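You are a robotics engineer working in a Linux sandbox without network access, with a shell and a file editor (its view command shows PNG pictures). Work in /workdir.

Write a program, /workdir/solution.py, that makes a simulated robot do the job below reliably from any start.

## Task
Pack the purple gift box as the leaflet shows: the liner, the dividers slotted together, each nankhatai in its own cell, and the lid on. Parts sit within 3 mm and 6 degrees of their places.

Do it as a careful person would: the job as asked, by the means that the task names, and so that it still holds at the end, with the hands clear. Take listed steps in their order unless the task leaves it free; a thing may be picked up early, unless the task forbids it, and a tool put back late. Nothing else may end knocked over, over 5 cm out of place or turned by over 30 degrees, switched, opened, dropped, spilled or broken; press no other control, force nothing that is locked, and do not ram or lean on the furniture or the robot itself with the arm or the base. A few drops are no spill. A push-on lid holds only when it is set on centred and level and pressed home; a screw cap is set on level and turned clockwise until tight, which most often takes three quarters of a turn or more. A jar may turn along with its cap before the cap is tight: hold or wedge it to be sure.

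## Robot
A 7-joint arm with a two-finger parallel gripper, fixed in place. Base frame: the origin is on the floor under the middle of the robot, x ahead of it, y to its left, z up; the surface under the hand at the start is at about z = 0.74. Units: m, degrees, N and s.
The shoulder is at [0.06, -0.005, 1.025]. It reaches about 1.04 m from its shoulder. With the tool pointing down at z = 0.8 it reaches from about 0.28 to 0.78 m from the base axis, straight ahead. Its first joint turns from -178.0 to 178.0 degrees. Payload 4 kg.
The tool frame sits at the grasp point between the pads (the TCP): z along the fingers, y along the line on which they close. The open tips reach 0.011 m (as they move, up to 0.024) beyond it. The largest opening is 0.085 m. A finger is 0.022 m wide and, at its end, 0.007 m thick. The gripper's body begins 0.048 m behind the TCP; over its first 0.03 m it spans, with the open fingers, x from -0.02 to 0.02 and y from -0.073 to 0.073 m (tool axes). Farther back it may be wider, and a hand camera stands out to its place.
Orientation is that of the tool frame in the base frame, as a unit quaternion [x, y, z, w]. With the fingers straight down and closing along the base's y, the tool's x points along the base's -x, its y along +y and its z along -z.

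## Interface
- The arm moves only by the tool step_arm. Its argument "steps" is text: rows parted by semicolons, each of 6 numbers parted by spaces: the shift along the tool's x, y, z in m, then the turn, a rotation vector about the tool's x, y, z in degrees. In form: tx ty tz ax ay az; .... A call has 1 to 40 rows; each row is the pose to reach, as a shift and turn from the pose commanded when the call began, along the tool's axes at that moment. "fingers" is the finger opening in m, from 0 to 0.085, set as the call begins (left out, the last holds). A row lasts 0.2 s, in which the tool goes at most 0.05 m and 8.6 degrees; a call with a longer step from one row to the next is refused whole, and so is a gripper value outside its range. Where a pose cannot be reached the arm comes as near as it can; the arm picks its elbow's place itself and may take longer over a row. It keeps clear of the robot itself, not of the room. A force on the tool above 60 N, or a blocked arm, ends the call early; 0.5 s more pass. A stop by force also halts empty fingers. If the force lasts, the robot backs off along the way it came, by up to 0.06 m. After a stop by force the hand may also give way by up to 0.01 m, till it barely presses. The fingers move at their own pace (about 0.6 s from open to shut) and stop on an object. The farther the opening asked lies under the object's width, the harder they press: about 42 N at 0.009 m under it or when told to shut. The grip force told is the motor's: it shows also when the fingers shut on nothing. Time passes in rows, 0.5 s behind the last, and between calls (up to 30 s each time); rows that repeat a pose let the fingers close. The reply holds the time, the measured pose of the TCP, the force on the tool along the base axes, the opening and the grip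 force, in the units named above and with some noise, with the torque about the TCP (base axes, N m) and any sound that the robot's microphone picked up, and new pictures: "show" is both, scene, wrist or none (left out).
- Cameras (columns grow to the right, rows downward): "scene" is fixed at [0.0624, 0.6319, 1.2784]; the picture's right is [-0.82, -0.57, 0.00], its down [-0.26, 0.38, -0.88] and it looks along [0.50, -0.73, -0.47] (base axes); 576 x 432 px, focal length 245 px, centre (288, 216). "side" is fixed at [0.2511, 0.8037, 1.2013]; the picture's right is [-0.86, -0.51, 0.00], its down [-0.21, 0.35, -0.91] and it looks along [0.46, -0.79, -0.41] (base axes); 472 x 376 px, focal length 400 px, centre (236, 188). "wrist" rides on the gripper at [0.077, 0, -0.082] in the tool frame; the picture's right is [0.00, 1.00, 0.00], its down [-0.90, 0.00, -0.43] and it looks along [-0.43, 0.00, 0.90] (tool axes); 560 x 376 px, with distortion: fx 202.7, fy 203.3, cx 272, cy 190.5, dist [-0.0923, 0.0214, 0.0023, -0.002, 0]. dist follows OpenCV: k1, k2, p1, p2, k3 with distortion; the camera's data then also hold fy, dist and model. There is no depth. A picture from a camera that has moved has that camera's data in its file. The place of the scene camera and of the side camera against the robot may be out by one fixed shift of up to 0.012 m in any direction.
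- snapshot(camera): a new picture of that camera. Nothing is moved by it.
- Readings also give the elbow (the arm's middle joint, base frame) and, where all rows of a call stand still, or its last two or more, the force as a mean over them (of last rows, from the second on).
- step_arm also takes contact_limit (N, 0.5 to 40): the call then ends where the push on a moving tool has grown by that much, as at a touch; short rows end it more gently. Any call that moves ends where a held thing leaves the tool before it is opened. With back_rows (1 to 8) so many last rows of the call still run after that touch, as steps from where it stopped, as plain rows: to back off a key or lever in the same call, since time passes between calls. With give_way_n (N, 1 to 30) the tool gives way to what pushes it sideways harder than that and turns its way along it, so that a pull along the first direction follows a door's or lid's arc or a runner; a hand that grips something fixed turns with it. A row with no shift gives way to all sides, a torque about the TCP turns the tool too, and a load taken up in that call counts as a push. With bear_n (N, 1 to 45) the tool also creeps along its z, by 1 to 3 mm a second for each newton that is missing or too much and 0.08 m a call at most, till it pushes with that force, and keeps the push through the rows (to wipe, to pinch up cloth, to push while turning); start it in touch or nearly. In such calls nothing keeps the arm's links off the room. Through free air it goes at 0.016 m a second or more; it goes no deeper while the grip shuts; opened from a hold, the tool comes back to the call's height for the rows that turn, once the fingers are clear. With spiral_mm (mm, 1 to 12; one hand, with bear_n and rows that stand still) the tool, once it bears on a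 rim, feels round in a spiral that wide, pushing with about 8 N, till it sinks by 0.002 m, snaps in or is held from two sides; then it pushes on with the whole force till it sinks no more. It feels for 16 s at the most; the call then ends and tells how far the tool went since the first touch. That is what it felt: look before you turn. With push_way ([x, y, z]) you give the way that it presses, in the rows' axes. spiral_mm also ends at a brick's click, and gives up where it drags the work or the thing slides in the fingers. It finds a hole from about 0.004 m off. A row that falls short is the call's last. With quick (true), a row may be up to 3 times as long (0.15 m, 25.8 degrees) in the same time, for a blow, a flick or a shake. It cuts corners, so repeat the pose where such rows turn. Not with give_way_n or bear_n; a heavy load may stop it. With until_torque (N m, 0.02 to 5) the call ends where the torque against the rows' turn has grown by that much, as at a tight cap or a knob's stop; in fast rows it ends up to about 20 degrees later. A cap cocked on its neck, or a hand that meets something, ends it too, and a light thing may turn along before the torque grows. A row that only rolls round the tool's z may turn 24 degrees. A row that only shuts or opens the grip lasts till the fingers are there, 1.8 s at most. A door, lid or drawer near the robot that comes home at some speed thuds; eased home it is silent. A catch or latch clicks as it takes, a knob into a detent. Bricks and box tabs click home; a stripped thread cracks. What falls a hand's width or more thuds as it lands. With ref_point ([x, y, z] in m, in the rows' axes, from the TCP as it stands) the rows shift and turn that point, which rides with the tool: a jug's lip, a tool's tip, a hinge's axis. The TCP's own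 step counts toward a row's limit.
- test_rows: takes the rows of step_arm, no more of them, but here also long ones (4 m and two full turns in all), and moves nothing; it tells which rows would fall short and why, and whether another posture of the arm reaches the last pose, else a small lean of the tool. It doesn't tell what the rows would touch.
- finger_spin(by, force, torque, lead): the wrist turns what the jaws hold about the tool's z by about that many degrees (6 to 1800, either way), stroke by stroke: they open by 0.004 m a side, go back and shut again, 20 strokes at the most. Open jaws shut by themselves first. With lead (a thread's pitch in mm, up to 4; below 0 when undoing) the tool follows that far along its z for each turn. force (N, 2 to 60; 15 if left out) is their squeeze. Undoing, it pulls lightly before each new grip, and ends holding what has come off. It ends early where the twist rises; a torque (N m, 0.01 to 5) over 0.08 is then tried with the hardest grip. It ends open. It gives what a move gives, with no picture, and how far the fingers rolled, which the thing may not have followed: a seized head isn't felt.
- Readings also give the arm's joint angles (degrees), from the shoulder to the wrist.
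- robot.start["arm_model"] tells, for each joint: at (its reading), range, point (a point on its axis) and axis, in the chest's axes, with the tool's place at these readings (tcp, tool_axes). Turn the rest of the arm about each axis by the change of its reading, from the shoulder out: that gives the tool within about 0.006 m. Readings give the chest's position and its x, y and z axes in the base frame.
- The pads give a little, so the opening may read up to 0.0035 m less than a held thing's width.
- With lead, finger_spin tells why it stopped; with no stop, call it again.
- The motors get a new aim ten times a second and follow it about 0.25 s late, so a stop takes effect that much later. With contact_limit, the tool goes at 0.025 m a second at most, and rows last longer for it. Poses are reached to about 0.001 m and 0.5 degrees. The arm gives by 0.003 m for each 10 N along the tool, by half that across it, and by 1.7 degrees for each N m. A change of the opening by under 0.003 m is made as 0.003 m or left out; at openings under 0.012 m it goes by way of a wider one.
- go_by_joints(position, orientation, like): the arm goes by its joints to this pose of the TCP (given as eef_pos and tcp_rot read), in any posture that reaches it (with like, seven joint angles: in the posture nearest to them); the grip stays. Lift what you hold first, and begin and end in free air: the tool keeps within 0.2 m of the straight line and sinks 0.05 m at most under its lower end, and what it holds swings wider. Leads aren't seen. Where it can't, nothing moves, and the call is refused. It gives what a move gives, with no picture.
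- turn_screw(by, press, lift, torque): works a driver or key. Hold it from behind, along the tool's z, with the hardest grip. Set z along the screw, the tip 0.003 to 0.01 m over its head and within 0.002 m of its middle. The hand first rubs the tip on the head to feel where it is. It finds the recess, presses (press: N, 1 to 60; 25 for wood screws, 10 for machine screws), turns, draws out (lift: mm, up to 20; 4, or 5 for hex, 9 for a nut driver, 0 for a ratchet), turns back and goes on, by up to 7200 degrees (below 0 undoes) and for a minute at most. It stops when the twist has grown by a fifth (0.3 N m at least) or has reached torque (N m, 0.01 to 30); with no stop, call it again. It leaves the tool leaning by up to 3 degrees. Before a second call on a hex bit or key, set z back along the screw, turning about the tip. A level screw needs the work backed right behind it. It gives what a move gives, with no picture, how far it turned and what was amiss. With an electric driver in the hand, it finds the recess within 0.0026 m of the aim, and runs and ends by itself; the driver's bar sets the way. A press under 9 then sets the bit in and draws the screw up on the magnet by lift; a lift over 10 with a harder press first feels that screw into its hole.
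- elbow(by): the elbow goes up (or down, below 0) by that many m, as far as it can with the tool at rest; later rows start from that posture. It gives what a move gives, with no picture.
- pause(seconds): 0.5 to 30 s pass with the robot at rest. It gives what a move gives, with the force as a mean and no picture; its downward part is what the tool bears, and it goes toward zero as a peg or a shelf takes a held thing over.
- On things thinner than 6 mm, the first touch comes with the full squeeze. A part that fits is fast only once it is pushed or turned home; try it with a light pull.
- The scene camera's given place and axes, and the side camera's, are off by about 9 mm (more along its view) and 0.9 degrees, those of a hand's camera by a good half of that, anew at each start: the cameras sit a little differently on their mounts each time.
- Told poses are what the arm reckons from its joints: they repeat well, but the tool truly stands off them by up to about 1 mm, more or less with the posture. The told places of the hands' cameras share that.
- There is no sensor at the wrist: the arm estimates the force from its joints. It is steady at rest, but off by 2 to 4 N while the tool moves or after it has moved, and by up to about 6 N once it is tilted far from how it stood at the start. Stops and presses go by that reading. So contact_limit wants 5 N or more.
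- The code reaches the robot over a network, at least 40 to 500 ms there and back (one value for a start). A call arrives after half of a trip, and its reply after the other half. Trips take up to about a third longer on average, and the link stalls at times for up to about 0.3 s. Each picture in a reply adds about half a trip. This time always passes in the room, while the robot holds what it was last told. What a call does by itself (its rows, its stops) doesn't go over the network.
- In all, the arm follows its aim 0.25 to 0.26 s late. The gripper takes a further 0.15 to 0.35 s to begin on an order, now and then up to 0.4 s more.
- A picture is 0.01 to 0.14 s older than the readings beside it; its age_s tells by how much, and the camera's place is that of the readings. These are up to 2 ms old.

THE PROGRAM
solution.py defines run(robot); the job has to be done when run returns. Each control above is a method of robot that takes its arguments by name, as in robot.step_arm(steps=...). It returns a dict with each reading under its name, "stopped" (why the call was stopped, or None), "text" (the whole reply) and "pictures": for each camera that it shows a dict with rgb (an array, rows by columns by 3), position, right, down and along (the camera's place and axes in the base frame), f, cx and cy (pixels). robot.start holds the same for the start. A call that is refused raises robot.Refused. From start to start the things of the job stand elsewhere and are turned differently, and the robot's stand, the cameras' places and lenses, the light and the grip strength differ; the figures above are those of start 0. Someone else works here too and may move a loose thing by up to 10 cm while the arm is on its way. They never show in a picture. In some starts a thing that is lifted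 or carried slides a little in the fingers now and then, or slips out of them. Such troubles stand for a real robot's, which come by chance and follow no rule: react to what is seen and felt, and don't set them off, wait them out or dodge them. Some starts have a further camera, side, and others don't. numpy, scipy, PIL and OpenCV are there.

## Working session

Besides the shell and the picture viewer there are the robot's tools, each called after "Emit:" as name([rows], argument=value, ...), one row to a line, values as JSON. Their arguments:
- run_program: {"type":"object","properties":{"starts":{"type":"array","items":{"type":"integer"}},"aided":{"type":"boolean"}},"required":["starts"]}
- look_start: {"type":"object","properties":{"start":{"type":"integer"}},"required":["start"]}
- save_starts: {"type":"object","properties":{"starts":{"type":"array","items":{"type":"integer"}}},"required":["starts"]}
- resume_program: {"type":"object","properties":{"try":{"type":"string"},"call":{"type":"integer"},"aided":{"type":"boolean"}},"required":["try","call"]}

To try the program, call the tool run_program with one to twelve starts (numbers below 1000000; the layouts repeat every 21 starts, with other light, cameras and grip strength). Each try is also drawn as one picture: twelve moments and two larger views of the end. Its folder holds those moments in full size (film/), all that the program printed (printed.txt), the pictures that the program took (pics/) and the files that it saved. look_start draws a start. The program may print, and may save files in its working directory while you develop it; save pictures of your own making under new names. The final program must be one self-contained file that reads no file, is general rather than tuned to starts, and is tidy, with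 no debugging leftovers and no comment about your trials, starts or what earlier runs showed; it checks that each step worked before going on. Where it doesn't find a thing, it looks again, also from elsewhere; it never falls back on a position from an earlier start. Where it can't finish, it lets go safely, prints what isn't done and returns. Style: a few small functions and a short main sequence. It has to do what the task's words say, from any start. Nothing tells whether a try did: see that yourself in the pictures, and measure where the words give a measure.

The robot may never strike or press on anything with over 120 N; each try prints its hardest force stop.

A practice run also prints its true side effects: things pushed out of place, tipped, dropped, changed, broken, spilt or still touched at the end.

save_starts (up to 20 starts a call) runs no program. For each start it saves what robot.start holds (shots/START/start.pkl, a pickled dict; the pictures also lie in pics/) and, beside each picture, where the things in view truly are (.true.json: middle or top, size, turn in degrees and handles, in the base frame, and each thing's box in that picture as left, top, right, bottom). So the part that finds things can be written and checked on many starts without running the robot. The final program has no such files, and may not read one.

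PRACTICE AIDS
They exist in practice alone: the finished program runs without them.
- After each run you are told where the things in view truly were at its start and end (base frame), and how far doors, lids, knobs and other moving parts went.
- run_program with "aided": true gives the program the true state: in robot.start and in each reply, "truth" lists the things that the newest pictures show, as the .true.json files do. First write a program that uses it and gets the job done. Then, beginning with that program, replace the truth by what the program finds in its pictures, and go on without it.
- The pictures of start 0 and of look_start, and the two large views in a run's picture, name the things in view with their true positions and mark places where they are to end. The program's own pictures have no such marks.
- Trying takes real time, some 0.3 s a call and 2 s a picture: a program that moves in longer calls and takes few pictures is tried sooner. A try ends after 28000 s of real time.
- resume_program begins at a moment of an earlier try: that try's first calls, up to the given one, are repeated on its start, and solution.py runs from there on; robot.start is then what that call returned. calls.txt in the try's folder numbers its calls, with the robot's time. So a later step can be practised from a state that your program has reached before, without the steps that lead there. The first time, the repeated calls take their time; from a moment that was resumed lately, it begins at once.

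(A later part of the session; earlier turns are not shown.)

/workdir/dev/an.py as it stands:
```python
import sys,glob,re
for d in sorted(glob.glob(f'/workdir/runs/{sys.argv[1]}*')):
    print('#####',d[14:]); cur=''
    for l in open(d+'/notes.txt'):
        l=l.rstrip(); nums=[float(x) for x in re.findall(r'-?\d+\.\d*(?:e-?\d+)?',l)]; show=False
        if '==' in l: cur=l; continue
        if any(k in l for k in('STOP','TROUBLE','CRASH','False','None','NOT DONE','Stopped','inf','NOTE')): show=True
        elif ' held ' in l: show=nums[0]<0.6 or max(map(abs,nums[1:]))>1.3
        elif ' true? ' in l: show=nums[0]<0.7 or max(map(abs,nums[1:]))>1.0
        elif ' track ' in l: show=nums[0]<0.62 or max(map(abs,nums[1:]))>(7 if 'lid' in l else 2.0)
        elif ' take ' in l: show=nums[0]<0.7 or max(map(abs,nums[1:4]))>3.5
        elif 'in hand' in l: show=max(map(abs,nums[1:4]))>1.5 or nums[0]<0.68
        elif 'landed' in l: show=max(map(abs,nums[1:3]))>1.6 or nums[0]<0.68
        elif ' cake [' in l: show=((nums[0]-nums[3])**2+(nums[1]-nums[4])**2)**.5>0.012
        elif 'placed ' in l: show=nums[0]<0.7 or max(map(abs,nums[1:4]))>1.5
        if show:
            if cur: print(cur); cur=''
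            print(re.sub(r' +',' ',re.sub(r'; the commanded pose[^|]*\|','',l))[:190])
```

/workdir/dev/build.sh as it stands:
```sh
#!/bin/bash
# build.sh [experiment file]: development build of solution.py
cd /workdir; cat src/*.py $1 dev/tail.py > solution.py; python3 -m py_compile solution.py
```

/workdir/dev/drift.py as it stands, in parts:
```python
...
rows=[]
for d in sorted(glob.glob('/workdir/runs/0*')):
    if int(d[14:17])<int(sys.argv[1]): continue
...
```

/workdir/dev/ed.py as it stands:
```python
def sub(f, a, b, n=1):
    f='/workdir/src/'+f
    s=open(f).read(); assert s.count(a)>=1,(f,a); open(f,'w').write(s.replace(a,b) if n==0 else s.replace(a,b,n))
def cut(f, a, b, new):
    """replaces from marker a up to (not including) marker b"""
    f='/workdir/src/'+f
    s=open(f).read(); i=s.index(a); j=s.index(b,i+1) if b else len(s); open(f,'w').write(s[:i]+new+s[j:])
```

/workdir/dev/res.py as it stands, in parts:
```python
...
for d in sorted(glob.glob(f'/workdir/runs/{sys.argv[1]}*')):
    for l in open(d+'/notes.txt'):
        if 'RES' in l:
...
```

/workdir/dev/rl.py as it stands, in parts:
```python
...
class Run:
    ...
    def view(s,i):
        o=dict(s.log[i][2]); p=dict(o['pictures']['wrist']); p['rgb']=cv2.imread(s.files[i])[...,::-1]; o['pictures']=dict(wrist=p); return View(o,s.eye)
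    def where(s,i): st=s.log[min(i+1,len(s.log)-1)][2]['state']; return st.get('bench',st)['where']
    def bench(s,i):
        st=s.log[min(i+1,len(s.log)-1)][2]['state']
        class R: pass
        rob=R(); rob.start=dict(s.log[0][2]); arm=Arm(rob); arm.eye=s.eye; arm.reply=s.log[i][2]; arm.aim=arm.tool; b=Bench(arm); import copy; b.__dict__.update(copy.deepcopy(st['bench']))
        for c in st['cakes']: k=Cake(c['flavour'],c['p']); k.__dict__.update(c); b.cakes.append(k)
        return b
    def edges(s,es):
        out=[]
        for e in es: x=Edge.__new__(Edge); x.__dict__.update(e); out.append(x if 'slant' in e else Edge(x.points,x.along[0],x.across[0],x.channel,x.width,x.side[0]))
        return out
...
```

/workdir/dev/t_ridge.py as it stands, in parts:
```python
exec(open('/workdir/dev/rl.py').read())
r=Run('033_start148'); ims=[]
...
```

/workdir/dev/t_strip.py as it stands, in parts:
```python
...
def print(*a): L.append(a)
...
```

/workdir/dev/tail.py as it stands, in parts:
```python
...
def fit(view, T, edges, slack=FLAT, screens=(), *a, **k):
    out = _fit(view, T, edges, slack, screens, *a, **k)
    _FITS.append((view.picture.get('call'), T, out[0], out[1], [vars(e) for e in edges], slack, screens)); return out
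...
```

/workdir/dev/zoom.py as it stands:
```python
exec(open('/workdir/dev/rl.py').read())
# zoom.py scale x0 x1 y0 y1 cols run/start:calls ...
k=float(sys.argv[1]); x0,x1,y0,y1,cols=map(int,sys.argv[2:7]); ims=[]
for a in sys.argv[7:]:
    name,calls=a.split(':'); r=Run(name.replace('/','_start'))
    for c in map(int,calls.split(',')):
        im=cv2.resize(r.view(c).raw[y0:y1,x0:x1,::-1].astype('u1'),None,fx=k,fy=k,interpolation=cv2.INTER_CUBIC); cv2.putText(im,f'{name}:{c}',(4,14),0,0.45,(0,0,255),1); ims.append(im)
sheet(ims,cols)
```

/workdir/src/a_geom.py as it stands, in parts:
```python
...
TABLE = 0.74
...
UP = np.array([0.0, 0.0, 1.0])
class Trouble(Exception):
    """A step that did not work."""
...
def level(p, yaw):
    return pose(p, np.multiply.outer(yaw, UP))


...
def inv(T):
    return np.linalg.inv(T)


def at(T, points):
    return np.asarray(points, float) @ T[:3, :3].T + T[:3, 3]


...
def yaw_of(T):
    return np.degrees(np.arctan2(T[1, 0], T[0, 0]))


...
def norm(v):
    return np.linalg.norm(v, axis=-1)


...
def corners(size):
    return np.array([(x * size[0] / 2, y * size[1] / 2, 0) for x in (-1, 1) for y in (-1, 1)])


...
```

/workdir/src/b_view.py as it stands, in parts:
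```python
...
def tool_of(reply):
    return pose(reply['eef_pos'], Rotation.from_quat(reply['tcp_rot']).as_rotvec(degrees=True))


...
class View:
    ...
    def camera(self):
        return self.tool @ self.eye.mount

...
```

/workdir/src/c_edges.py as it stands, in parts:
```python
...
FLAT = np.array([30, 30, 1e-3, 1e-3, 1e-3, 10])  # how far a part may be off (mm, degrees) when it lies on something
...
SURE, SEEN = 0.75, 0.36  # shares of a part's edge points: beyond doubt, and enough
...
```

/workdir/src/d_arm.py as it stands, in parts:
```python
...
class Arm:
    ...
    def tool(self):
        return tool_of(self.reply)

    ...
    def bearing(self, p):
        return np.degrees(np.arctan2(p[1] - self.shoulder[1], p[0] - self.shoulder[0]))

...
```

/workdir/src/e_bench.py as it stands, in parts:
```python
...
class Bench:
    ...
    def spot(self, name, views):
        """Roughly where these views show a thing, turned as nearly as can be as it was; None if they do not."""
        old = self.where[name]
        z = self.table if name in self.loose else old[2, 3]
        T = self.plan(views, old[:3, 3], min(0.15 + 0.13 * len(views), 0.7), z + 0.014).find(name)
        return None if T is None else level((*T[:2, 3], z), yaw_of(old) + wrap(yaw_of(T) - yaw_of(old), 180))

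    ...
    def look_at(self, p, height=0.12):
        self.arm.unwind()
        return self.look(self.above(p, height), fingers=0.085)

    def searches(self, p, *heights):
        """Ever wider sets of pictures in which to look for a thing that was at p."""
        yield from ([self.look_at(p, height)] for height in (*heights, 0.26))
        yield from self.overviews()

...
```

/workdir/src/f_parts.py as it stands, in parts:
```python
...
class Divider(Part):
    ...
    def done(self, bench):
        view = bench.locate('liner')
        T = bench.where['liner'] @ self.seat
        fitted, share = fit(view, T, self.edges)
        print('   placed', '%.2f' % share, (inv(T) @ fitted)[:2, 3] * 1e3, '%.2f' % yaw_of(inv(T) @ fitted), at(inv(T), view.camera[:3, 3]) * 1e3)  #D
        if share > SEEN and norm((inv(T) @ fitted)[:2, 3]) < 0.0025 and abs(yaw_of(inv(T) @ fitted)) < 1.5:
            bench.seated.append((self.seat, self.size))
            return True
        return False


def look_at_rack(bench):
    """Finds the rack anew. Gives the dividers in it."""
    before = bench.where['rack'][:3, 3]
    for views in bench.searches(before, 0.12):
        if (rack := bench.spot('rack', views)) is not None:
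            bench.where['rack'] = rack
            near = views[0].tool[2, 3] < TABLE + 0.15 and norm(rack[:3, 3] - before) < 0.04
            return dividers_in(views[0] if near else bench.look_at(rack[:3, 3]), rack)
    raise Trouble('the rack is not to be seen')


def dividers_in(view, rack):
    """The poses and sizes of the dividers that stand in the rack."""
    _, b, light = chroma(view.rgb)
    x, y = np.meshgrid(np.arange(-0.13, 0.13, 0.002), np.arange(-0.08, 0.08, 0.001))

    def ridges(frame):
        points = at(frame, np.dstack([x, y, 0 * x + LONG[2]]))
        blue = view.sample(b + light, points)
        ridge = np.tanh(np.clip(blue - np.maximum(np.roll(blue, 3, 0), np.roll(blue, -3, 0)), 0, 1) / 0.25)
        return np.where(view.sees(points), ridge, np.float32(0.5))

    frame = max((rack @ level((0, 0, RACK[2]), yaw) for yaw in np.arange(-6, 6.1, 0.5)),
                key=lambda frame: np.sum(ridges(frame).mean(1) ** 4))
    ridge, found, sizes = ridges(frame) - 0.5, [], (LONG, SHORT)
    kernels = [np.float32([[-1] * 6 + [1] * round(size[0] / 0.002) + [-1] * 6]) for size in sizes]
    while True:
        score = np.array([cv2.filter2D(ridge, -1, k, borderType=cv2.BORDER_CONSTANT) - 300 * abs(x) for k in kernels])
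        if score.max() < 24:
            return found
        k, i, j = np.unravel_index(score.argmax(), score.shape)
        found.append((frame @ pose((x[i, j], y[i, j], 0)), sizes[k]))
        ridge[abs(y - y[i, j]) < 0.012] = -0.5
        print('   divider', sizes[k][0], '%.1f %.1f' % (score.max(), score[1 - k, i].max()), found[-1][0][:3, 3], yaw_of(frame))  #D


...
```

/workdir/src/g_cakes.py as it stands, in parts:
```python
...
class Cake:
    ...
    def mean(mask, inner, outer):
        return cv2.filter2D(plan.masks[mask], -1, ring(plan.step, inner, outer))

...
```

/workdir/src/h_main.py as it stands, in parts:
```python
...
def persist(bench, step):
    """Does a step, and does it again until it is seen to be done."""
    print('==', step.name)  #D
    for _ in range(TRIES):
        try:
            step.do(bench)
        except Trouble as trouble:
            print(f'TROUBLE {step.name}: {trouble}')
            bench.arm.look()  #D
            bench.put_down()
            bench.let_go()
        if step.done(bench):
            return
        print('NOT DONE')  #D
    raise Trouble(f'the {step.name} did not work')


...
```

View /workdir/v/a.png

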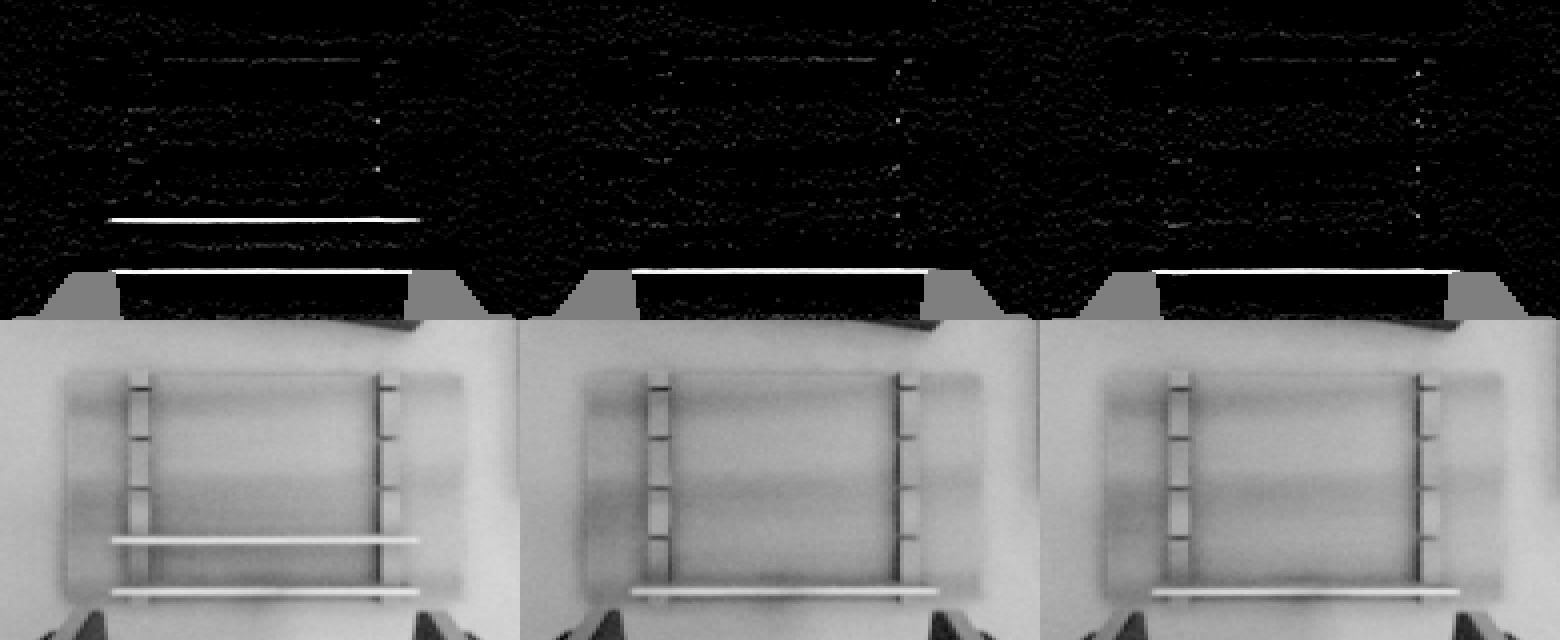

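```bash
cd /workdir && export OMP_NUM_THREADS=1 && cat > dev/t_placed.py <<'EOF'
exec(open('/workdir/dev/rl.py').read())
import re,builtins
out=[]
for d in sorted(glob.glob('/workdir/runs/03[23]*')+glob.glob('/workdir/runs/02[4-9]*')):
    try: L=open(d+'/notes.txt').read().splitlines(); r=Run(d[14:])
    except Exception: continue
    for n,l in enumerate(L):
        if ' placed ' in l:
            c=int(l[1:l.index(']')]); f=[f for f in r.fits if f[0]==c]
            if not f: continue
            call,T0,T,sh,es,slack,screens=f[-1]
            try: v=r.view(c)
            except Exception: continue
            F,s=fit(v,T0,r.edges(es),np.array([30,30,2,1e-3,1e-3,10]))
            o=inv(T0)@F; ok='NOT DONE' not in L[n+1] if n+1<len(L) else True
            out.append((ok,sh,s,*(o[:3,3]*1e3),yaw_of(o),d[14:],c,len(es[2]['points'])))
A=np.array([o[1:7] for o in out if o[0]]); print(len(A)); print('min',A.min(0),'\nmax',A.max(0),'\nmean',A.mean(0),'\nsd',A.std(0))
for o in out:
    if o[0] and o[2]<0.8 or not o[0] and o[2]>0.25: print(o[0],np.array(o[1:7]),o[7:])
EOF
python3 dev/t_placed.py
```

```text
91
min [ 0.5    0.5   -0.805 -1.219 -0.567 -0.257] 
max [1.    1.    0.823 0.689 1.632 0.37 ] 
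mean [ 0.917  0.994  0.006 -0.149  0.657  0.013] 
sd [0.185 0.052 0.263 0.388 0.405 0.137]
False [ 0.5    1.     0.246 -2.158  1.978 -1.279] ('024_start109', 93, 80)
True [ 1.     0.5   -0.217  0.537 -0.567  0.269] ('027_start123', 221, 59)
```

```bash
cd /workdir && cat dev/ed.py && cat > /tmp/p.py <<'EOF'
exec(open('/workdir/dev/ed.py').read())
sub('f_parts.py',"""        fitted, share = fit(view, T, self.edges)
        print('   placed', '%.2f' % share, (inv(T) @ fitted)[:2, 3] * 1e3, '%.2f' % yaw_of(inv(T) @ fitted), at(inv(T), view.camera[:3, 3]) * 1e3)  #D
        if share > SEEN and norm((inv(T) @ fitted)[:2, 3]) < 0.0025 and abs(yaw_of(inv(T) @ fitted)) < 1.5:
""","""        fitted, share = fit(view, T, self.edges, FLAT + (0, 0, 2, 0, 0, 0))
        print('   placed', '%.2f' % share, abs(at(fitted, corners(self.size)) - at(T, corners(self.size))).max(0) * 1e3)  #D
        if share > SEEN and abs(at(fitted, corners(self.size)) - at(T, corners(self.size))).max() < 0.0027:
""")
cut('f_parts.py','def look_at_rack(bench):','def dividers_in','''def look_at_rack(bench):
    """Finds the rack anew. Gives the dividers in it."""
    def near_side():
        p = bench.where['rack'][:3, 3]
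        return at(level(p, bench.arm.bearing(p)), (-0.025, 0, 0))

    before = near_side()
    for views in bench.searches(before, 0.12):
        if (rack := bench.spot('rack', views)) is not None:
            bench.where['rack'] = rack
            close = views[0].tool[2, 3] < TABLE + 0.15 and norm(near_side() - before) < 0.02
            return dividers_in(views[0] if close else bench.look_at(near_side()), rack)
    raise Trouble('the rack is not to be seen')


''')
EOF
python3 /tmp/p.py && sed -i "s/elif 'placed ' in l: show=nums\[0\]<0.7 or max(map(abs,nums\[1:4\]))>1.5/elif 'placed ' in l: show=nums[0]<0.7 or max(map(abs,nums[1:4]))>1.8\n        elif '  divider 0' in l: show=nums[1]-nums[2]<6 or nums[1]<33/" dev/an.py && dev/build.sh
```

```text
def sub(f, a, b, n=1):
    f='/workdir/src/'+f
    s=open(f).read(); assert s.count(a)>=1,(f,a); open(f,'w').write(s.replace(a,b) if n==0 else s.replace(a,b,n))
def cut(f, a, b, new):
    """replaces from marker a up to (not including) marker b"""
    f='/workdir/src/'+f
    s=open(f).read(); i=s.index(a); j=s.index(b,i+1) if b else len(s); open(f,'w').write(s[:i]+new+s[j:])
```

Emit:
run_program(starts=[159,160,161,162,163,164,165,166])

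```text
start 159: the program ran to its end; ended at 623 s after 289 calls; force stops 0; side effects: none; picture: runs/035_start159/film.png
truly, at the start (base frame, m): gift box middle [0.716, 0.051, 0.748], turned -37.0 degrees; gold liner middle [0.777, -0.269, 0.752], turned -47.0 degrees; long divider middle [0.604, -0.03, 0.755], turned -45.0 degrees; long divider middle [0.585, -0.048, 0.755], turned -45.0 degrees; short divider middle [0.567, -0.066, 0.755], turned -45.0 degrees; short divider middle [0.549, -0.085, 0.755], turned -45.0 degrees; short divider middle [0.53, -0.103, 0.755], turned -45.0 degrees; pistachio nankhatai middle [0.309, 0.111, 0.754], turned -108.0 degrees; pistachio nankhatai middle [0.586, 0.536, 0.754], turned -36.0 degrees; pistachio nankhatai middle [0.26, 0.195, 0.754], turned 138.0 degrees; pistachio nankhatai middle [0.506, 0.32, 0.758], turned 43.0 degrees; rose nankhatai middle [0.361, 0.066, 0.754], turned 131.0 degrees; rose nankhatai middle [0.454, 0.185, 0.758], turned -45.0 degrees; rose nankhatai middle [0.379, 0.143, 0.758], turned -128.0 degrees; rose nankhatai middle [0.55, 0.281, 0.758], turned -45.0 degrees; cocoa nankhatai middle [0.455, 0.088, 0.758], turned -45.0 degrees
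truly, at the end (base frame, m): gift box middle [0.716, 0.051, 0.748], turned -37.0 degrees; gold liner middle [0.716, 0.051, 0.756], turned -37.0 degrees; long divider middle [0.732, 0.071, 0.753], turned -37.0 degrees; long divider middle [0.701, 0.03, 0.753], turned -37.0 degrees; short divider middle [0.716, 0.05, 0.753], turned 53.0 degrees; short divider middle [0.758, 0.019, 0.753], turned 53.0 degrees; short divider middle [0.674, 0.082, 0.753], turned 53.0 degrees; pistachio nankhatai middle [0.809, 0.045, 0.758], turned -3.0 degrees; pistachio nankhatai middle [0.623, 0.056, 0.758], turned -72.0 degrees; pistachio nankhatai middle [0.685, 0.139, 0.758], turned -10.0 degrees; pistachio nankhatai middle [0.746, -0.038, 0.758], turned 40.0 degrees; rose nankhatai middle [0.664, 0.024, 0.758], turned 172.0 degrees; rose nankhatai middle [0.654, 0.097, 0.758], turned -109.0 degrees; rose nankhatai middle [0.778, 0.004, 0.758], turned 171.0 degrees; rose nankhatai middle [0.769, 0.076, 0.758], turned -24.0 degrees; cocoa nankhatai middle [0.737, 0.035, 0.758], turned -49.0 degrees

start 160: the program ran to its end; ended at 660 s after 336 calls; force stops 0; side effects: none; picture: runs/035_start160/film.png
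truly, at the start (base frame, m): gift box middle [0.686, 0.068, 0.748], turned -50.0 degrees; gold liner middle [0.762, -0.251, 0.752], turned -36.0 degrees; long divider middle [0.604, -0.03, 0.755], turned -45.0 degrees; long divider middle [0.585, -0.048, 0.755], turned -45.0 degrees; short divider middle [0.567, -0.066, 0.755], turned -45.0 degrees; short divider middle [0.549, -0.085, 0.755], turned -45.0 degrees; short divider middle [0.53, -0.103, 0.755], turned -45.0 degrees; pistachio nankhatai middle [0.6, 0.25, 0.758], turned -126.0 degrees; pistachio nankhatai middle [0.598, 0.473, 0.754], turned -22.0 degrees; pistachio nankhatai middle [0.554, 0.178, 0.758], turned 31.0 degrees; pistachio nankhatai middle [0.47, 0.31, 0.758], turned -150.0 degrees; rose nankhatai middle [0.259, 0.338, 0.754], turned -156.0 degrees; rose nankhatai middle [0.454, 0.185, 0.758], turned -45.0 degrees; rose nankhatai middle [0.502, 0.233, 0.758], turned -45.0 degrees; rose nankhatai middle [0.558, 0.401, 0.754], turned 151.0 degrees; cocoa nankhatai middle [0.301, 0.262, 0.754], turned 35.0 degrees
truly, at the end (base frame, m): gift box middle [0.686, 0.068, 0.748], turned -50.0 degrees; gold liner middle [0.686, 0.067, 0.756], turned -50.0 degrees; long divider middle [0.706, 0.084, 0.753], turned -50.0 degrees; long divider middle [0.666, 0.051, 0.753], turned -50.0 degrees; short divider middle [0.685, 0.067, 0.753], turned 40.0 degrees; short divider middle [0.719, 0.028, 0.753], turned 40.0 degrees; short divider middle [0.652, 0.107, 0.753], turned 40.0 degrees; pistachio nankhatai middle [0.776, 0.041, 0.758], turned -155.0 degrees; pistachio nankhatai middle [0.676, 0.161, 0.758], turned -52.0 degrees; pistachio nankhatai middle [0.596, 0.094, 0.758], turned 21.0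 degrees; pistachio nankhatai middle [0.695, -0.025, 0.758], turned 165.0 degrees; rose nankhatai middle [0.629, 0.054, 0.758], turned -169.0 degrees; rose nankhatai middle [0.736, 0.007, 0.758], turned -122.0 degrees; rose nankhatai middle [0.636, 0.126, 0.758], turned -125.0 degrees; rose nankhatai middle [0.741, 0.081, 0.758], turned 151.0 degrees; cocoa nankhatai middle [0.663, 0.014, 0.758], turned 29.0 degrees

start 161: the program ran to its end; ended at 578 s after 286 calls; force stops 0; side effects: none; picture: runs/035_start161/film.png
truly, at the start (base frame, m): gift box middle [0.767, -0.005, 0.748], turned -47.0 degrees; gold liner middle [0.854, -0.344, 0.752], turned -47.0 degrees; long divider middle [0.694, -0.12, 0.755], turned -46.0 degrees; long divider middle [0.675, -0.139, 0.755], turned -46.0 degrees; short divider middle [0.656, -0.157, 0.755], turned -46.0 degrees; short divider middle [0.638, -0.175, 0.755], turned -46.0 degrees; short divider middle [0.619, -0.193, 0.755], turned -46.0 degrees; pistachio nankhatai middle [0.396, 0.231, 0.754], turned 119.0 degrees; pistachio nankhatai middle [0.489, -0.057, 0.754], turned 75.0 degrees; pistachio nankhatai middle [0.398, 0.025, 0.754], turned -158.0 degrees; pistachio nankhatai middle [0.537, 0.252, 0.758], turned -31.0 degrees; rose nankhatai middle [0.426, 0.122, 0.758], turned 75.0 degrees; rose nankhatai middle [0.525, 0.115, 0.758], turned -45.0 degrees; rose nankhatai middle [0.352, 0.167, 0.754], turned -74.0 degrees; rose nankhatai middle [0.621, 0.211, 0.758], turned -45.0 degrees; cocoa nankhatai middle [0.549, 0.03, 0.758], turned -122.0 degrees
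truly, at the end (base frame, m): gift box middle [0.767, -0.005, 0.748], turned -47.0 degrees; gold liner middle [0.767, -0.004, 0.756], turned -48.0 degrees; long divider middle [0.787, 0.013, 0.753], turned -48.0 degrees; long divider middle [0.749, -0.022, 0.753], turned -48.0 degrees; short divider middle [0.768, -0.004, 0.753], turned 43.0 degrees; short divider middle [0.803, -0.042, 0.753], turned 42.0 degrees; short divider middle [0.733, 0.034, 0.753], turned 43.0 degrees; pistachio nankhatai middle [0.676, 0.017, 0.758], turned 80.0 degrees; pistachio nankhatai middle [0.859, -0.027, 0.758], turned 78.0 degrees; pistachio nankhatai middle [0.782, -0.097, 0.758], turned -167.0 degrees; pistachio nankhatai middle [0.754, 0.088, 0.758], turned -43.0 degrees; rose nankhatai middle [0.821, -0.062, 0.758], turned 38.0 degrees; rose nankhatai middle [0.715, 0.053, 0.758], turned -103.0 degrees; rose nankhatai middle [0.712, -0.02, 0.758], turned -58.0 degrees; rose nankhatai middle [0.824, 0.011, 0.758], turned -37.0 degrees; cocoa nankhatai middle [0.786, -0.024, 0.758], turned -126.0 degrees

start 162: the program ran to its end; ended at 624 s after 285 calls; force stops 0; side effects: none; picture: runs/035_start162/film.png
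truly, at the start (base frame, m): gift box middle [0.7, -0.093, 0.748], turned -93.0 degrees; gold liner middle [0.507, -0.402, 0.752], turned -87.0 degrees; long divider middle [0.556, -0.113, 0.755], turned -93.0 degrees; long divider middle [0.53, -0.111, 0.755], turned -93.0 degrees; short divider middle [0.504, -0.11, 0.755], turned -93.0 degrees; short divider middle [0.478, -0.108, 0.755], turned -93.0 degrees; short divider middle [0.452, -0.107, 0.755], turned -93.0 degrees; pistachio nankhatai middle [0.519, 0.323, 0.754], turned 88.0 degrees; pistachio nankhatai middle [0.653, 0.221, 0.758], turned -75.0 degrees; pistachio nankhatai middle [0.811, 0.263, 0.754], turned 70.0 degrees; pistachio nankhatai middle [0.618, 0.337, 0.754], turned 137.0 degrees; rose nankhatai middle [0.536, 0.079, 0.758], turned 105.0 degrees; rose nankhatai middle [0.602, 0.16, 0.758], turned -90.0 degrees; rose nankhatai middle [0.45, 0.079, 0.754], turned 76.0 degrees; rose nankhatai middle [0.738, 0.16, 0.758], turned -90.0 degrees; cocoa nankhatai middle [0.446, 0.175, 0.754], turned -173.0 degrees
truly, at the end (base frame, m): gift box middle [0.701, -0.093, 0.748], turned -93.0 degrees; gold liner middle [0.7, -0.093, 0.756], turned -93.0 degrees; long divider middle [0.726, -0.095, 0.753], turned -93.0 degrees; long divider middle [0.674, -0.092, 0.753], turned -93.0 degrees; short divider middle [0.7, -0.094, 0.753], turned -3.0 degrees; short divider middle [0.697, -0.145, 0.753], turned -3.0 degrees; short divider middle [0.702, -0.041, 0.753], turned -3.0 degrees; pistachio nankhatai middle [0.644, -0.169, 0.758], turned 37.0 degrees; pistachio nankhatai middle [0.651, -0.012, 0.758], turned -100.0 degrees; pistachio nankhatai middle [0.757, -0.019, 0.758], turned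 94.0 degrees; pistachio nankhatai middle [0.746, -0.175, 0.758], turned 84.0 degrees; rose nankhatai middle [0.696, -0.171, 0.758], turned 78.0 degrees; rose nankhatai middle [0.704, -0.017, 0.758], turned -108.0 degrees; rose nankhatai middle [0.649, -0.065, 0.758], turned 59.0 degrees; rose nankhatai middle [0.751, -0.122, 0.758], turned -105.0 degrees; cocoa nankhatai middle [0.646, -0.117, 0.758], turned 160.0 degrees

start 163: the program ran to its end; ended at 573 s after 285 calls; force stops 0; side effects: none; picture: runs/035_start163/film.png
truly, at the start (base frame, m): gift box middle [0.695, -0.11, 0.748], turned -98.0 degrees; gold liner middle [0.515, -0.401, 0.752], turned -90.0 degrees; long divider middle [0.556, -0.098, 0.755], turned -90.0 degrees; long divider middle [0.53, -0.098, 0.755], turned -90.0 degrees; short divider middle [0.504, -0.098, 0.755], turned -90.0 degrees; short divider middle [0.478, -0.098, 0.755], turned -90.0 degrees; short divider middle [0.452, -0.098, 0.755], turned -90.0 degrees; pistachio nankhatai middle [0.534, 0.23, 0.758], turned -90.0 degrees; pistachio nankhatai middle [0.58, 0.091, 0.758], turned 153.0 degrees; pistachio nankhatai middle [0.67, 0.23, 0.758], turned -90.0 degrees; pistachio nankhatai middle [0.75, 0.145, 0.758], turned -43.0 degrees; rose nankhatai middle [0.534, 0.16, 0.758], turned -90.0 degrees; rose nankhatai middle [0.602, 0.16, 0.758], turned -90.0 degrees; rose nankhatai middle [0.735, 0.237, 0.758], turned 127.0 degrees; rose nankhatai middle [0.448, 0.151, 0.754], turned -21.0 degrees; cocoa nankhatai middle [0.674, 0.115, 0.758], turned -81.0 degrees
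truly, at the end (base frame, m): gift box middle [0.695, -0.11, 0.748], turned -98.0 degrees; gold liner middle [0.696, -0.11, 0.756], turned -98.0 degrees; long divider middle [0.722, -0.113, 0.753], turned -98.0 degrees; long divider middle [0.67, -0.106, 0.753], turned -98.0 degrees; short divider middle [0.696, -0.11, 0.753], turned -9.0 degrees; short divider middle [0.688, -0.161, 0.753], turned -9.0 degrees; short divider middle [0.703, -0.058, 0.753], turned -9.0 degrees; pistachio nankhatai middle [0.633, -0.18, 0.758], turned -141.0 degrees; pistachio nankhatai middle [0.655, -0.025, 0.758], turned 137.0 degrees; pistachio nankhatai middle [0.735, -0.193, 0.758], turned -119.0 degrees; pistachio nankhatai middle [0.758, -0.041, 0.758], turned -50.0 degrees; rose nankhatai middle [0.684, -0.188, 0.758], turned -132.0 degrees; rose nankhatai middle [0.707, -0.034, 0.758], turned -113.0 degrees; rose nankhatai middle [0.744, -0.143, 0.758], turned 98.0 degrees; rose nankhatai middle [0.648, -0.077, 0.758], turned -65.0 degrees; cocoa nankhatai middle [0.75, -0.093, 0.758], turned -101.0 degrees

start 164: the program ran to its end; ended at 624 s after 305 calls; force stops 0; side effects: none; picture: runs/035_start164/film.png
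truly, at the start (base frame, m): gift box middle [0.638, 0.032, 0.748], turned -101.0 degrees; gold liner middle [0.471, -0.233, 0.752], turned -98.0 degrees; long divider middle [0.502, 0.052, 0.755], turned -87.0 degrees; long divider middle [0.476, 0.05, 0.755], turned -87.0 degrees; short divider middle [0.45, 0.049, 0.755], turned -87.0 degrees; short divider middle [0.424, 0.047, 0.755], turned -87.0 degrees; short divider middle [0.398, 0.045, 0.755], turned -87.0 degrees; pistachio nankhatai middle [0.484, 0.38, 0.758], turned -90.0 degrees; pistachio nankhatai middle [0.56, 0.535, 0.754], turned -81.0 degrees; pistachio nankhatai middle [0.484, 0.491, 0.754], turned 120.0 degrees; pistachio nankhatai middle [0.483, 0.24, 0.758], turned -174.0 degrees; rose nankhatai middle [0.484, 0.31, 0.758], turned -90.0 degrees; rose nankhatai middle [0.552, 0.31, 0.758], turned -90.0 degrees; rose nankhatai middle [0.609, 0.351, 0.758], turned -4.0 degrees; rose nankhatai middle [0.691, 0.251, 0.758], turned -179.0 degrees; cocoa nankhatai middle [0.393, 0.251, 0.754], turned -115.0 degrees
truly, at the end (base frame, m): gift box middle [0.638, 0.032, 0.748], turned -101.0 degrees; gold liner middle [0.639, 0.032, 0.756], turned -101.0 degrees; long divider middle [0.664, 0.028, 0.753], turned -101.0 degrees; long divider middle [0.613, 0.038, 0.753], turned -101.0 degrees; short divider middle [0.639, 0.033, 0.753], turned 169.0 degrees; short divider middle [0.63, -0.018, 0.753], turned 169.0 degrees; short divider middle [0.649, 0.083, 0.753], turned -11.0 degrees; pistachio nankhatai middle [0.602, 0.118, 0.758], turned -113.0 degrees; pistachio nankhatai middle [0.704, 0.099, 0.758], turned -108.0 degrees; pistachio nankhatai middle [0.675, -0.054, 0.758], turned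 59.0 degrees; pistachio nankhatai middle [0.573, -0.035, 0.758], turned 144.0 degrees; rose nankhatai middle [0.592, 0.068, 0.758], turned -131.0 degrees; rose nankhatai middle [0.625, -0.045, 0.758], turned -135.0 degrees; rose nankhatai middle [0.654, 0.109, 0.758], turned 25.0 degrees; rose nankhatai middle [0.684, -0.003, 0.758], turned 148.0 degrees; cocoa nankhatai middle [0.582, 0.017, 0.758], turned -162.0 degrees

start 165: the program ran to its end; ended at 541 s after 286 calls; force stops 0; side effects: none; picture: runs/035_start165/film.png
truly, at the start (base frame, m): gift box middle [0.707, 0.073, 0.748], turned -42.0 degrees; gold liner middle [0.764, -0.235, 0.752], turned -40.0 degrees; long divider middle [0.618, -0.046, 0.755], turned -45.0 degrees; long divider middle [0.6, -0.065, 0.755], turned -45.0 degrees; short divider middle [0.581, -0.083, 0.755], turned -45.0 degrees; short divider middle [0.563, -0.101, 0.755], turned -45.0 degrees; short divider middle [0.544, -0.12, 0.755], turned -45.0 degrees; pistachio nankhatai middle [0.438, -0.009, 0.754], turned -55.0 degrees; pistachio nankhatai middle [0.404, 0.235, 0.758], turned -45.0 degrees; pistachio nankhatai middle [0.453, 0.283, 0.758], turned -45.0 degrees; pistachio nankhatai middle [0.293, 0.317, 0.754], turned 157.0 degrees; rose nankhatai middle [0.406, 0.137, 0.758], turned -45.0 degrees; rose nankhatai middle [0.454, 0.185, 0.758], turned -45.0 degrees; rose nankhatai middle [0.313, 0.103, 0.754], turned 165.0 degrees; rose nankhatai middle [0.489, 0.342, 0.758], turned -6.0 degrees; cocoa nankhatai middle [0.465, 0.074, 0.758], turned 158.0 degrees
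truly, at the end (base frame, m): gift box middle [0.707, 0.073, 0.748], turned -42.0 degrees; gold liner middle [0.707, 0.073, 0.756], turned -42.0 degrees; long divider middle [0.724, 0.092, 0.753], turned -42.0 degrees; long divider middle [0.689, 0.053, 0.753], turned -42.0 degrees; short divider middle [0.707, 0.072, 0.753], turned 48.0 degrees; short divider middle [0.746, 0.038, 0.753], turned 48.0 degrees; short divider middle [0.668, 0.108, 0.753], turned 48.0 degrees; pistachio nankhatai middle [0.73, -0.018, 0.758], turned -53.0 degrees; pistachio nankhatai middle [0.799, 0.059, 0.758], turned -75.0 degrees; pistachio nankhatai middle [0.685, 0.163, 0.758], turned -61.0 degrees; pistachio nankhatai middle [0.613, 0.086, 0.758], turned 105.0 degrees; rose nankhatai middle [0.765, 0.02, 0.758], turned -109.0 degrees; rose nankhatai middle [0.65, 0.125, 0.758], turned -114.0 degrees; rose nankhatai middle [0.653, 0.051, 0.758], turned -56.0 degrees; rose nankhatai middle [0.762, 0.094, 0.758], turned -12.0 degrees; cocoa nankhatai middle [0.692, 0.017, 0.758], turned 178.0 degrees

start 166: the program ran to its end; ended at 553 s after 287 calls; force stops 0; side effects: none; picture: runs/035_start166/film.png
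truly, at the start (base frame, m): gift box middle [0.658, -0.17, 0.748], turned -93.0 degrees; gold liner middle [0.454, -0.404, 0.752], turned -92.0 degrees; long divider middle [0.506, -0.148, 0.755], turned -90.0 degrees; long divider middle [0.48, -0.148, 0.755], turned -90.0 degrees; short divider middle [0.454, -0.148, 0.755], turned -90.0 degrees; short divider middle [0.428, -0.148, 0.755], turned -90.0 degrees; short divider middle [0.402, -0.148, 0.755], turned -90.0 degrees; pistachio nankhatai middle [0.383, 0.202, 0.754], turned 39.0 degrees; pistachio nankhatai middle [0.669, 0.197, 0.758], turned 162.0 degrees; pistachio nankhatai middle [0.405, 0.044, 0.754], turned -13.0 degrees; pistachio nankhatai middle [0.404, 0.111, 0.754], turned -166.0 degrees; rose nankhatai middle [0.608, 0.166, 0.758], turned -87.0 degrees; rose nankhatai middle [0.552, 0.11, 0.758], turned -90.0 degrees; rose nankhatai middle [0.62, 0.11, 0.758], turned -90.0 degrees; rose nankhatai middle [0.688, 0.11, 0.758], turned -90.0 degrees; cocoa nankhatai middle [0.569, 0.334, 0.754], turned -26.0 degrees
truly, at the end (base frame, m): gift box middle [0.658, -0.17, 0.748], turned -93.0 degrees; gold liner middle [0.659, -0.17, 0.756], turned -94.0 degrees; long divider middle [0.685, -0.172, 0.753], turned -93.0 degrees; long divider middle [0.632, -0.169, 0.753], turned -94.0 degrees; short divider middle [0.658, -0.17, 0.753], turned -4.0 degrees; short divider middle [0.655, -0.222, 0.753], turned -4.0 degrees; short divider middle [0.661, -0.119, 0.753], turned -4.0 degrees; pistachio nankhatai middle [0.705, -0.252, 0.758], turned -11.0 degrees; pistachio nankhatai middle [0.714, -0.096, 0.758], turned 112.0 degrees; pistachio nankhatai middle [0.602, -0.245, 0.758], turned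 -64.0 degrees; pistachio nankhatai middle [0.61, -0.09, 0.758], turned 171.0 degrees; rose nankhatai middle [0.663, -0.092, 0.758], turned -106.0 degrees; rose nankhatai middle [0.608, -0.141, 0.758], turned -105.0 degrees; rose nankhatai middle [0.654, -0.248, 0.758], turned -64.0 degrees; rose nankhatai middle [0.708, -0.199, 0.758], turned -105.0 degrees; cocoa nankhatai middle [0.656, -0.197, 0.758], turned -107.0 degrees
```

```bash
cd /workdir && python3 dev/an.py 035 | grep -v 'track liner 0.[56]' | awk '/==/{h=$0;next}{if(h&&$0!~/####/){print h};h="";print}'
```

```text
##### 035_start159
[188] == rose nankhatai in row 2, column 4
[195] track liner 0.00 [-1.125 0.439 -0. ] -0.07 0.0
##### 035_start160
[53] == long divider
[59] STOP stopped in row 4: the held thing left the tool [-2.3, -1.0, -2.4] [-0.739 -0.157 -0.047]
[59] TROUBLE long divider: it slipped out of the fingers
[63] placed 0.14 [4.581 4.516 0.011]
[63] NOT DONE
[72] STOP stopped in row 4: the held thing left the tool [-2.5, 1.8, -2.2] [-0.392 -0.428 -0.015]
[72] TROUBLE long divider: it slipped out of the fingers
[76] placed 0.15 [5.462 4.512 2.25 ]
[76] NOT DONE
[235] == rose nankhatai in row 2, column 4
[242] track liner 0.00 [-0.098 -0.296 0. ] -0.19 0.0
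[249] == rose nankhatai in row 3, column 2
[250] cake [0.559 0.389 0.74 ] [0.56 0.402 0.74 ] ((0.58256876), (0.95296115)) 0.91113347 [0.558 0.4 0.768]
[289] == cocoa nankhatai in row 2, column 3
[296] in hand 0.89064646 [ 1.539 0.363 -0.005] 0.0415 2.3
[315] == lid
[316] track lid 1.00 [-1.873 7.768 0. ] 0.04 0.0
##### 035_start161
[75] == short divider
[82] held 1.00 [ 0. -0.032 -1.799] [ 0. 0. -0.135]
[89] == short divider
[101] held 1.00 [ 0. -0.051 -2.262] [0. 0. 0.169]
[131] == pistachio nankhatai in row 3, column 1
[138] track liner 0.40 [0.027 0.24 0. ] -0.19 0.0
[261] == lid
[262] track lid 1.00 [-19.052 4.686 0. ] 0.00 0.0
##### 035_start162
[265] == lid
[275] held 1.00 [-0.306 -0.717 -0.104] [ 0.041 0.203 -3.174]
[283] true? 1.00 [-0.046 -1.28 0.83 ] [0.005 0.09 0.016]
##### 035_start163
[265] == lid
[266] track lid 0.88 [ 0.035 -13.251 0. ] -0.04 0.0
[270] held 0.59 [-1.231 0.032 0. ] [-0. 0. 0.144]
##### 035_start164
[249] == cocoa nankhatai in row 2, column 2
[256] in hand 0.8979552 [-1.943 0.195 -0.002] 0.0416 2.0
[263] landed 0.88116455 [-2.585 1.543 28. ]
##### 035_start165
[55] == short divider
[70] placed 0.69 [0.647 0.715 0.111]
[89] == short divider
[91] take short divider 0.50 [0.688 0.017 0. ] [ 0.543 -0.121 0.746] 135.08084861899928
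[184] == rose nankhatai in row 2, column 4
[191] track liner 0.00 [-0.104 -0.091 0. ] -0.01 0.0
[211] == cocoa nankhatai in row 1, column 2
[218] track liner 0.48 [ 0.351 -0.186 0. ] -0.06 0.0
[263] == lid
[264] track lid 1.00 [10.056 -8.124 0. ] 0.11 0.0
##### 035_start166
[93] == short divider
[95] take short divider 0.50 [ 0.083 -0.055 0. ] [ 0.402 -0.148 0.746] 89.74260680521085
```

View /workdir/runs/035_start160/film.png

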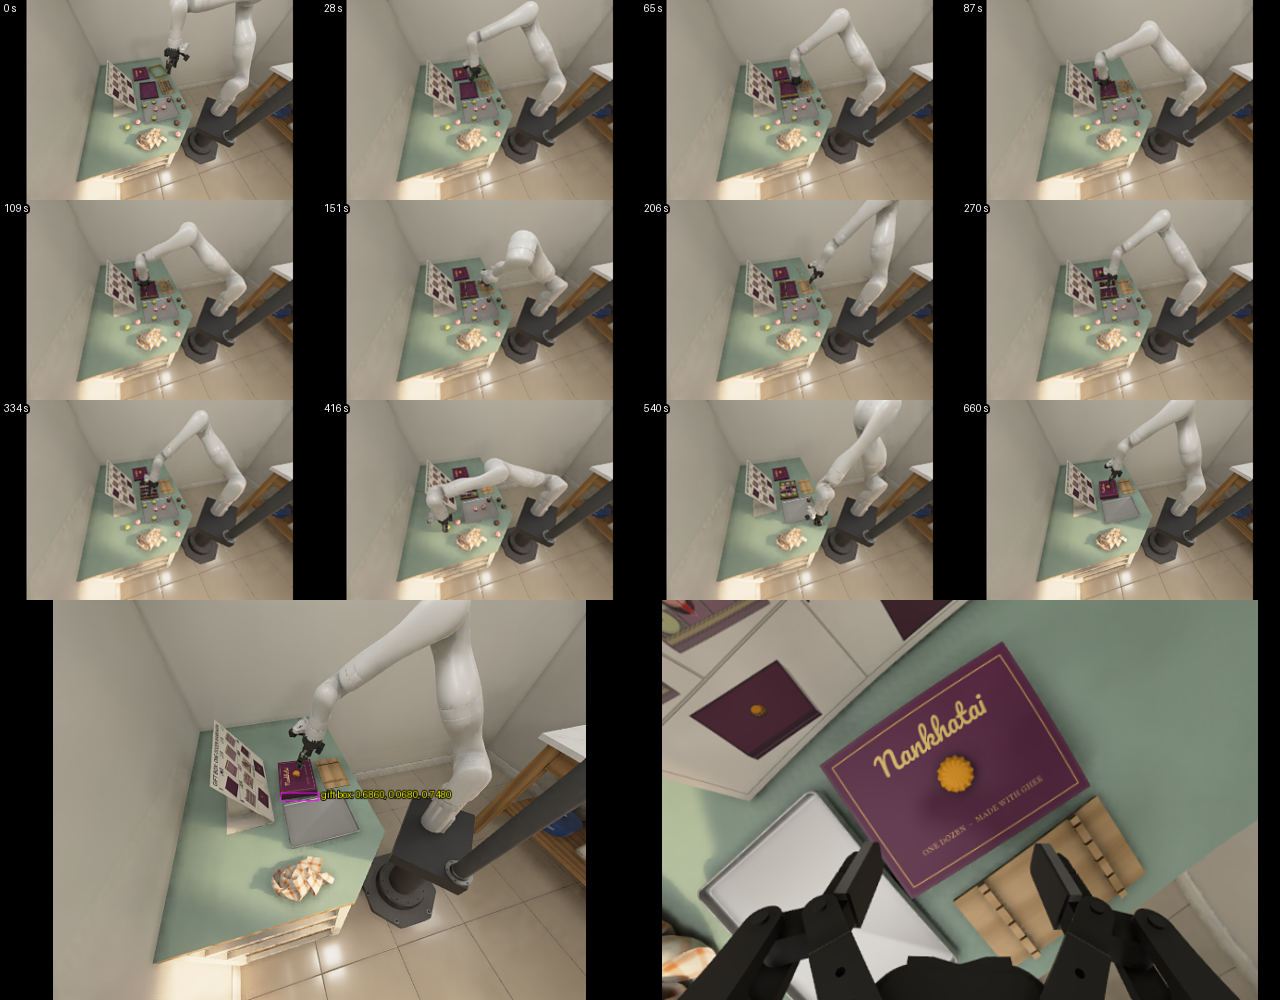

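```bash
cd /workdir && export OMP_NUM_THREADS=1 && cat > dev/land2.py <<'EOF'
exec(open('/workdir/dev/rl.py').read())
import re
rows=[]
for d in sorted(glob.glob('/workdir/runs/0*')):
    if int(d[14:17])<int(sys.argv[1]): continue
    try: L=open(d+'/notes.txt').read().splitlines(); r=Run(d[14:])
    except Exception: continue
    ih=st=None
    for l in L:
        nums=[float(x) for x in re.findall(r'-?\d+\.\d*(?:e-?\d+)?',l)]
        if '==' in l: ih=st=None; cur=l
        if 'in hand' in l and len(nums)>=6: ih=nums; ci=int(l[1:l.index(']')])
        if '  set [' in l: st=nums; cs=int(l[1:l.index(']')])
        if 'landed' in l and len(nums)>=4 and ih and st:
            c=int(l[1:l.index(']')]); W=r.where(c)['liner']; T=tool_of(r.log[cs][2]); y=T[:3,1]; x=np.cross(y,-UP); x/=norm(x)
            off=W[:3,:3]@np.r_[nums[1:3],0]; s=np.r_[st[:2],0]; lean=np.degrees(np.arccos(-T[2,2]))
            rows.append((ih[1],ih[2],off@x,off@y,s@x,s@y,st[3],lean,ih[4]*1e3,d[14:],ci,c,cur[cur.index('==')+3:][:4]+cur[-12:]))
A=np.array([r[:9] for r in rows]); print(len(A)); print('mean',A.mean(0),'\nsd',A.std(0)); n=np.hypot(A[:,2],A[:,3]); print('landing pct',np.percentile(n,[50,90,99,100]))
print('corr',np.corrcoef(A[:,0],A[:,2]-A[:,4])[0,1],np.corrcoef(A[:,1],A[:,3]-A[:,5])[0,1], np.corrcoef(A[:,2],A[:,4])[0,1])
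for r,k in zip(rows,n):
    if k>1.9 or abs(r[0])>1.2: print(np.round(r[:9],1),*r[9:])
EOF
python3 dev/land2.py 20
```

```text
360
mean [-0.106  0.255 -0.078  0.193 -0.059 -0.018 10.51     nan 41.361] 
sd [0.317 0.258 0.517 0.508 0.36  0.288 2.094   nan 0.279]
landing pct [0.559 1.117 1.669 3.01 ]
corr 0.19221056784585153 0.47928086219760385 0.5099017987126221
[-0.   0.4 -0.2  1.9 -0.3  0.2 10.2 31.9 41.2] 020_start92 200 207 rose 2, column 4
[-0.3  0.2 -0.2  2.5 -0.2 -0.2 14.2 11.8 41.3] 033_start147 137 143 pist 1, column 4
[ 1.5  0.4  0.5 -0.3 -0.   0.3  6.2  0.3 41.5] 035_start160 296 302 coco 2, column 3
[-1.9  0.2 -2.9  0.7 -0.3  0.   6.2  0.3 41.6] 035_start164 256 263 coco 2, column 2/workdir/dev/land2.py:16: RuntimeWarning: invalid value encountered in arccos
  off=W[:3,:3]@np.r_[nums[1:3],0]; s=np.r_[st[:2],0]; lean=np.degrees(np.arccos(-T[2,2]))
```

```bash
cd /workdir && export OMP_NUM_THREADS=1 && awk '{i=$1; gsub(/[\[\]]/,"",i); if (i+0>=249 && i+0<=263) print}' runs/035_start164/notes.txt | cut -c1-200 | tr -s ' '; awk '{i=$1; gsub(/[\[\]]/,"",i); if (i+0>=130 && i+0<=143) print}' runs/033_start147/notes.txt | cut -c1-200 | tr -s ' ';  python3 dev/zoom.py 2.2 160 400 80 300 3 035/164:250,251,256,263 033/147:137,143
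```

```text
[249] track liner 1.00 [0.521 0.041 0. ] 0.06 0.0
[249] landed 0.86984456 [ 0.842 0.924 28. ]
[249] == cocoa nankhatai in row 2, column 2
[250] cake [0.426 0.319 0.74 ] [0.427 0.323 0.74 ] ((0.8991273), (0.68421054)) 0.9123754 [0.427 0.322 0.768]
[250] plan [ 7.448 0. 41.915 394.198]
[251] again 0.9103011 [-0.5 -0.25 0. ]
[254] gap 0.0416 2.8 [426.939 322.269 768.774]
[256] in hand 0.8979552 [-1.943 0.195 -0.002] 0.0416 2.0
[256] track liner 0.99 [-0.187 -0.211 0. ] 0.08 0.0
[259] settle 1 [[0.35, -0.23]]
[260] set [-0.253 -0.233 32.861] 6.248458885005358
[263] track liner 1.00 [0.195 0.132 0. ] -0.08 0.0
[263] landed 0.88116455 [-2.585 1.543 28. ]
[263] == cocoa nankhatai in row 2, column 3
[130] NOTE gone from [0.64 0.432 0.74 ]
[131] cake [0.632 0.511 0.74 ] [0.633 0.512 0.74 ] ((0.99999994), (0.9809667)) 0.85597384 [0.634 0.513 0.768]
[131] plan [ 19.151 12. 42.207 364.538]
[132] again 0.8689657 [0. 0.25 0. ]
[135] gap 0.0413 2.1 [633.457 513.357 767.678]
[137] in hand 0.9065224 [-0.263 0.229 -0.056] 0.0413 2.4
[137] track liner 1.00 [-0.21 -0.263 0. ] 0.00 0.0
[139] settle 0 [[-0.18, -0.3]]
[140] set [-0.176 0.196 41.435] 14.218057392441752
[143] track liner 1.00 [-0.351 2.067 -0. ] -0.27 0.0
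[143] landed 0.87397707 [-2.493 0.186 28. ]
[143] == pistachio nankhatai in row 3, column 1
```

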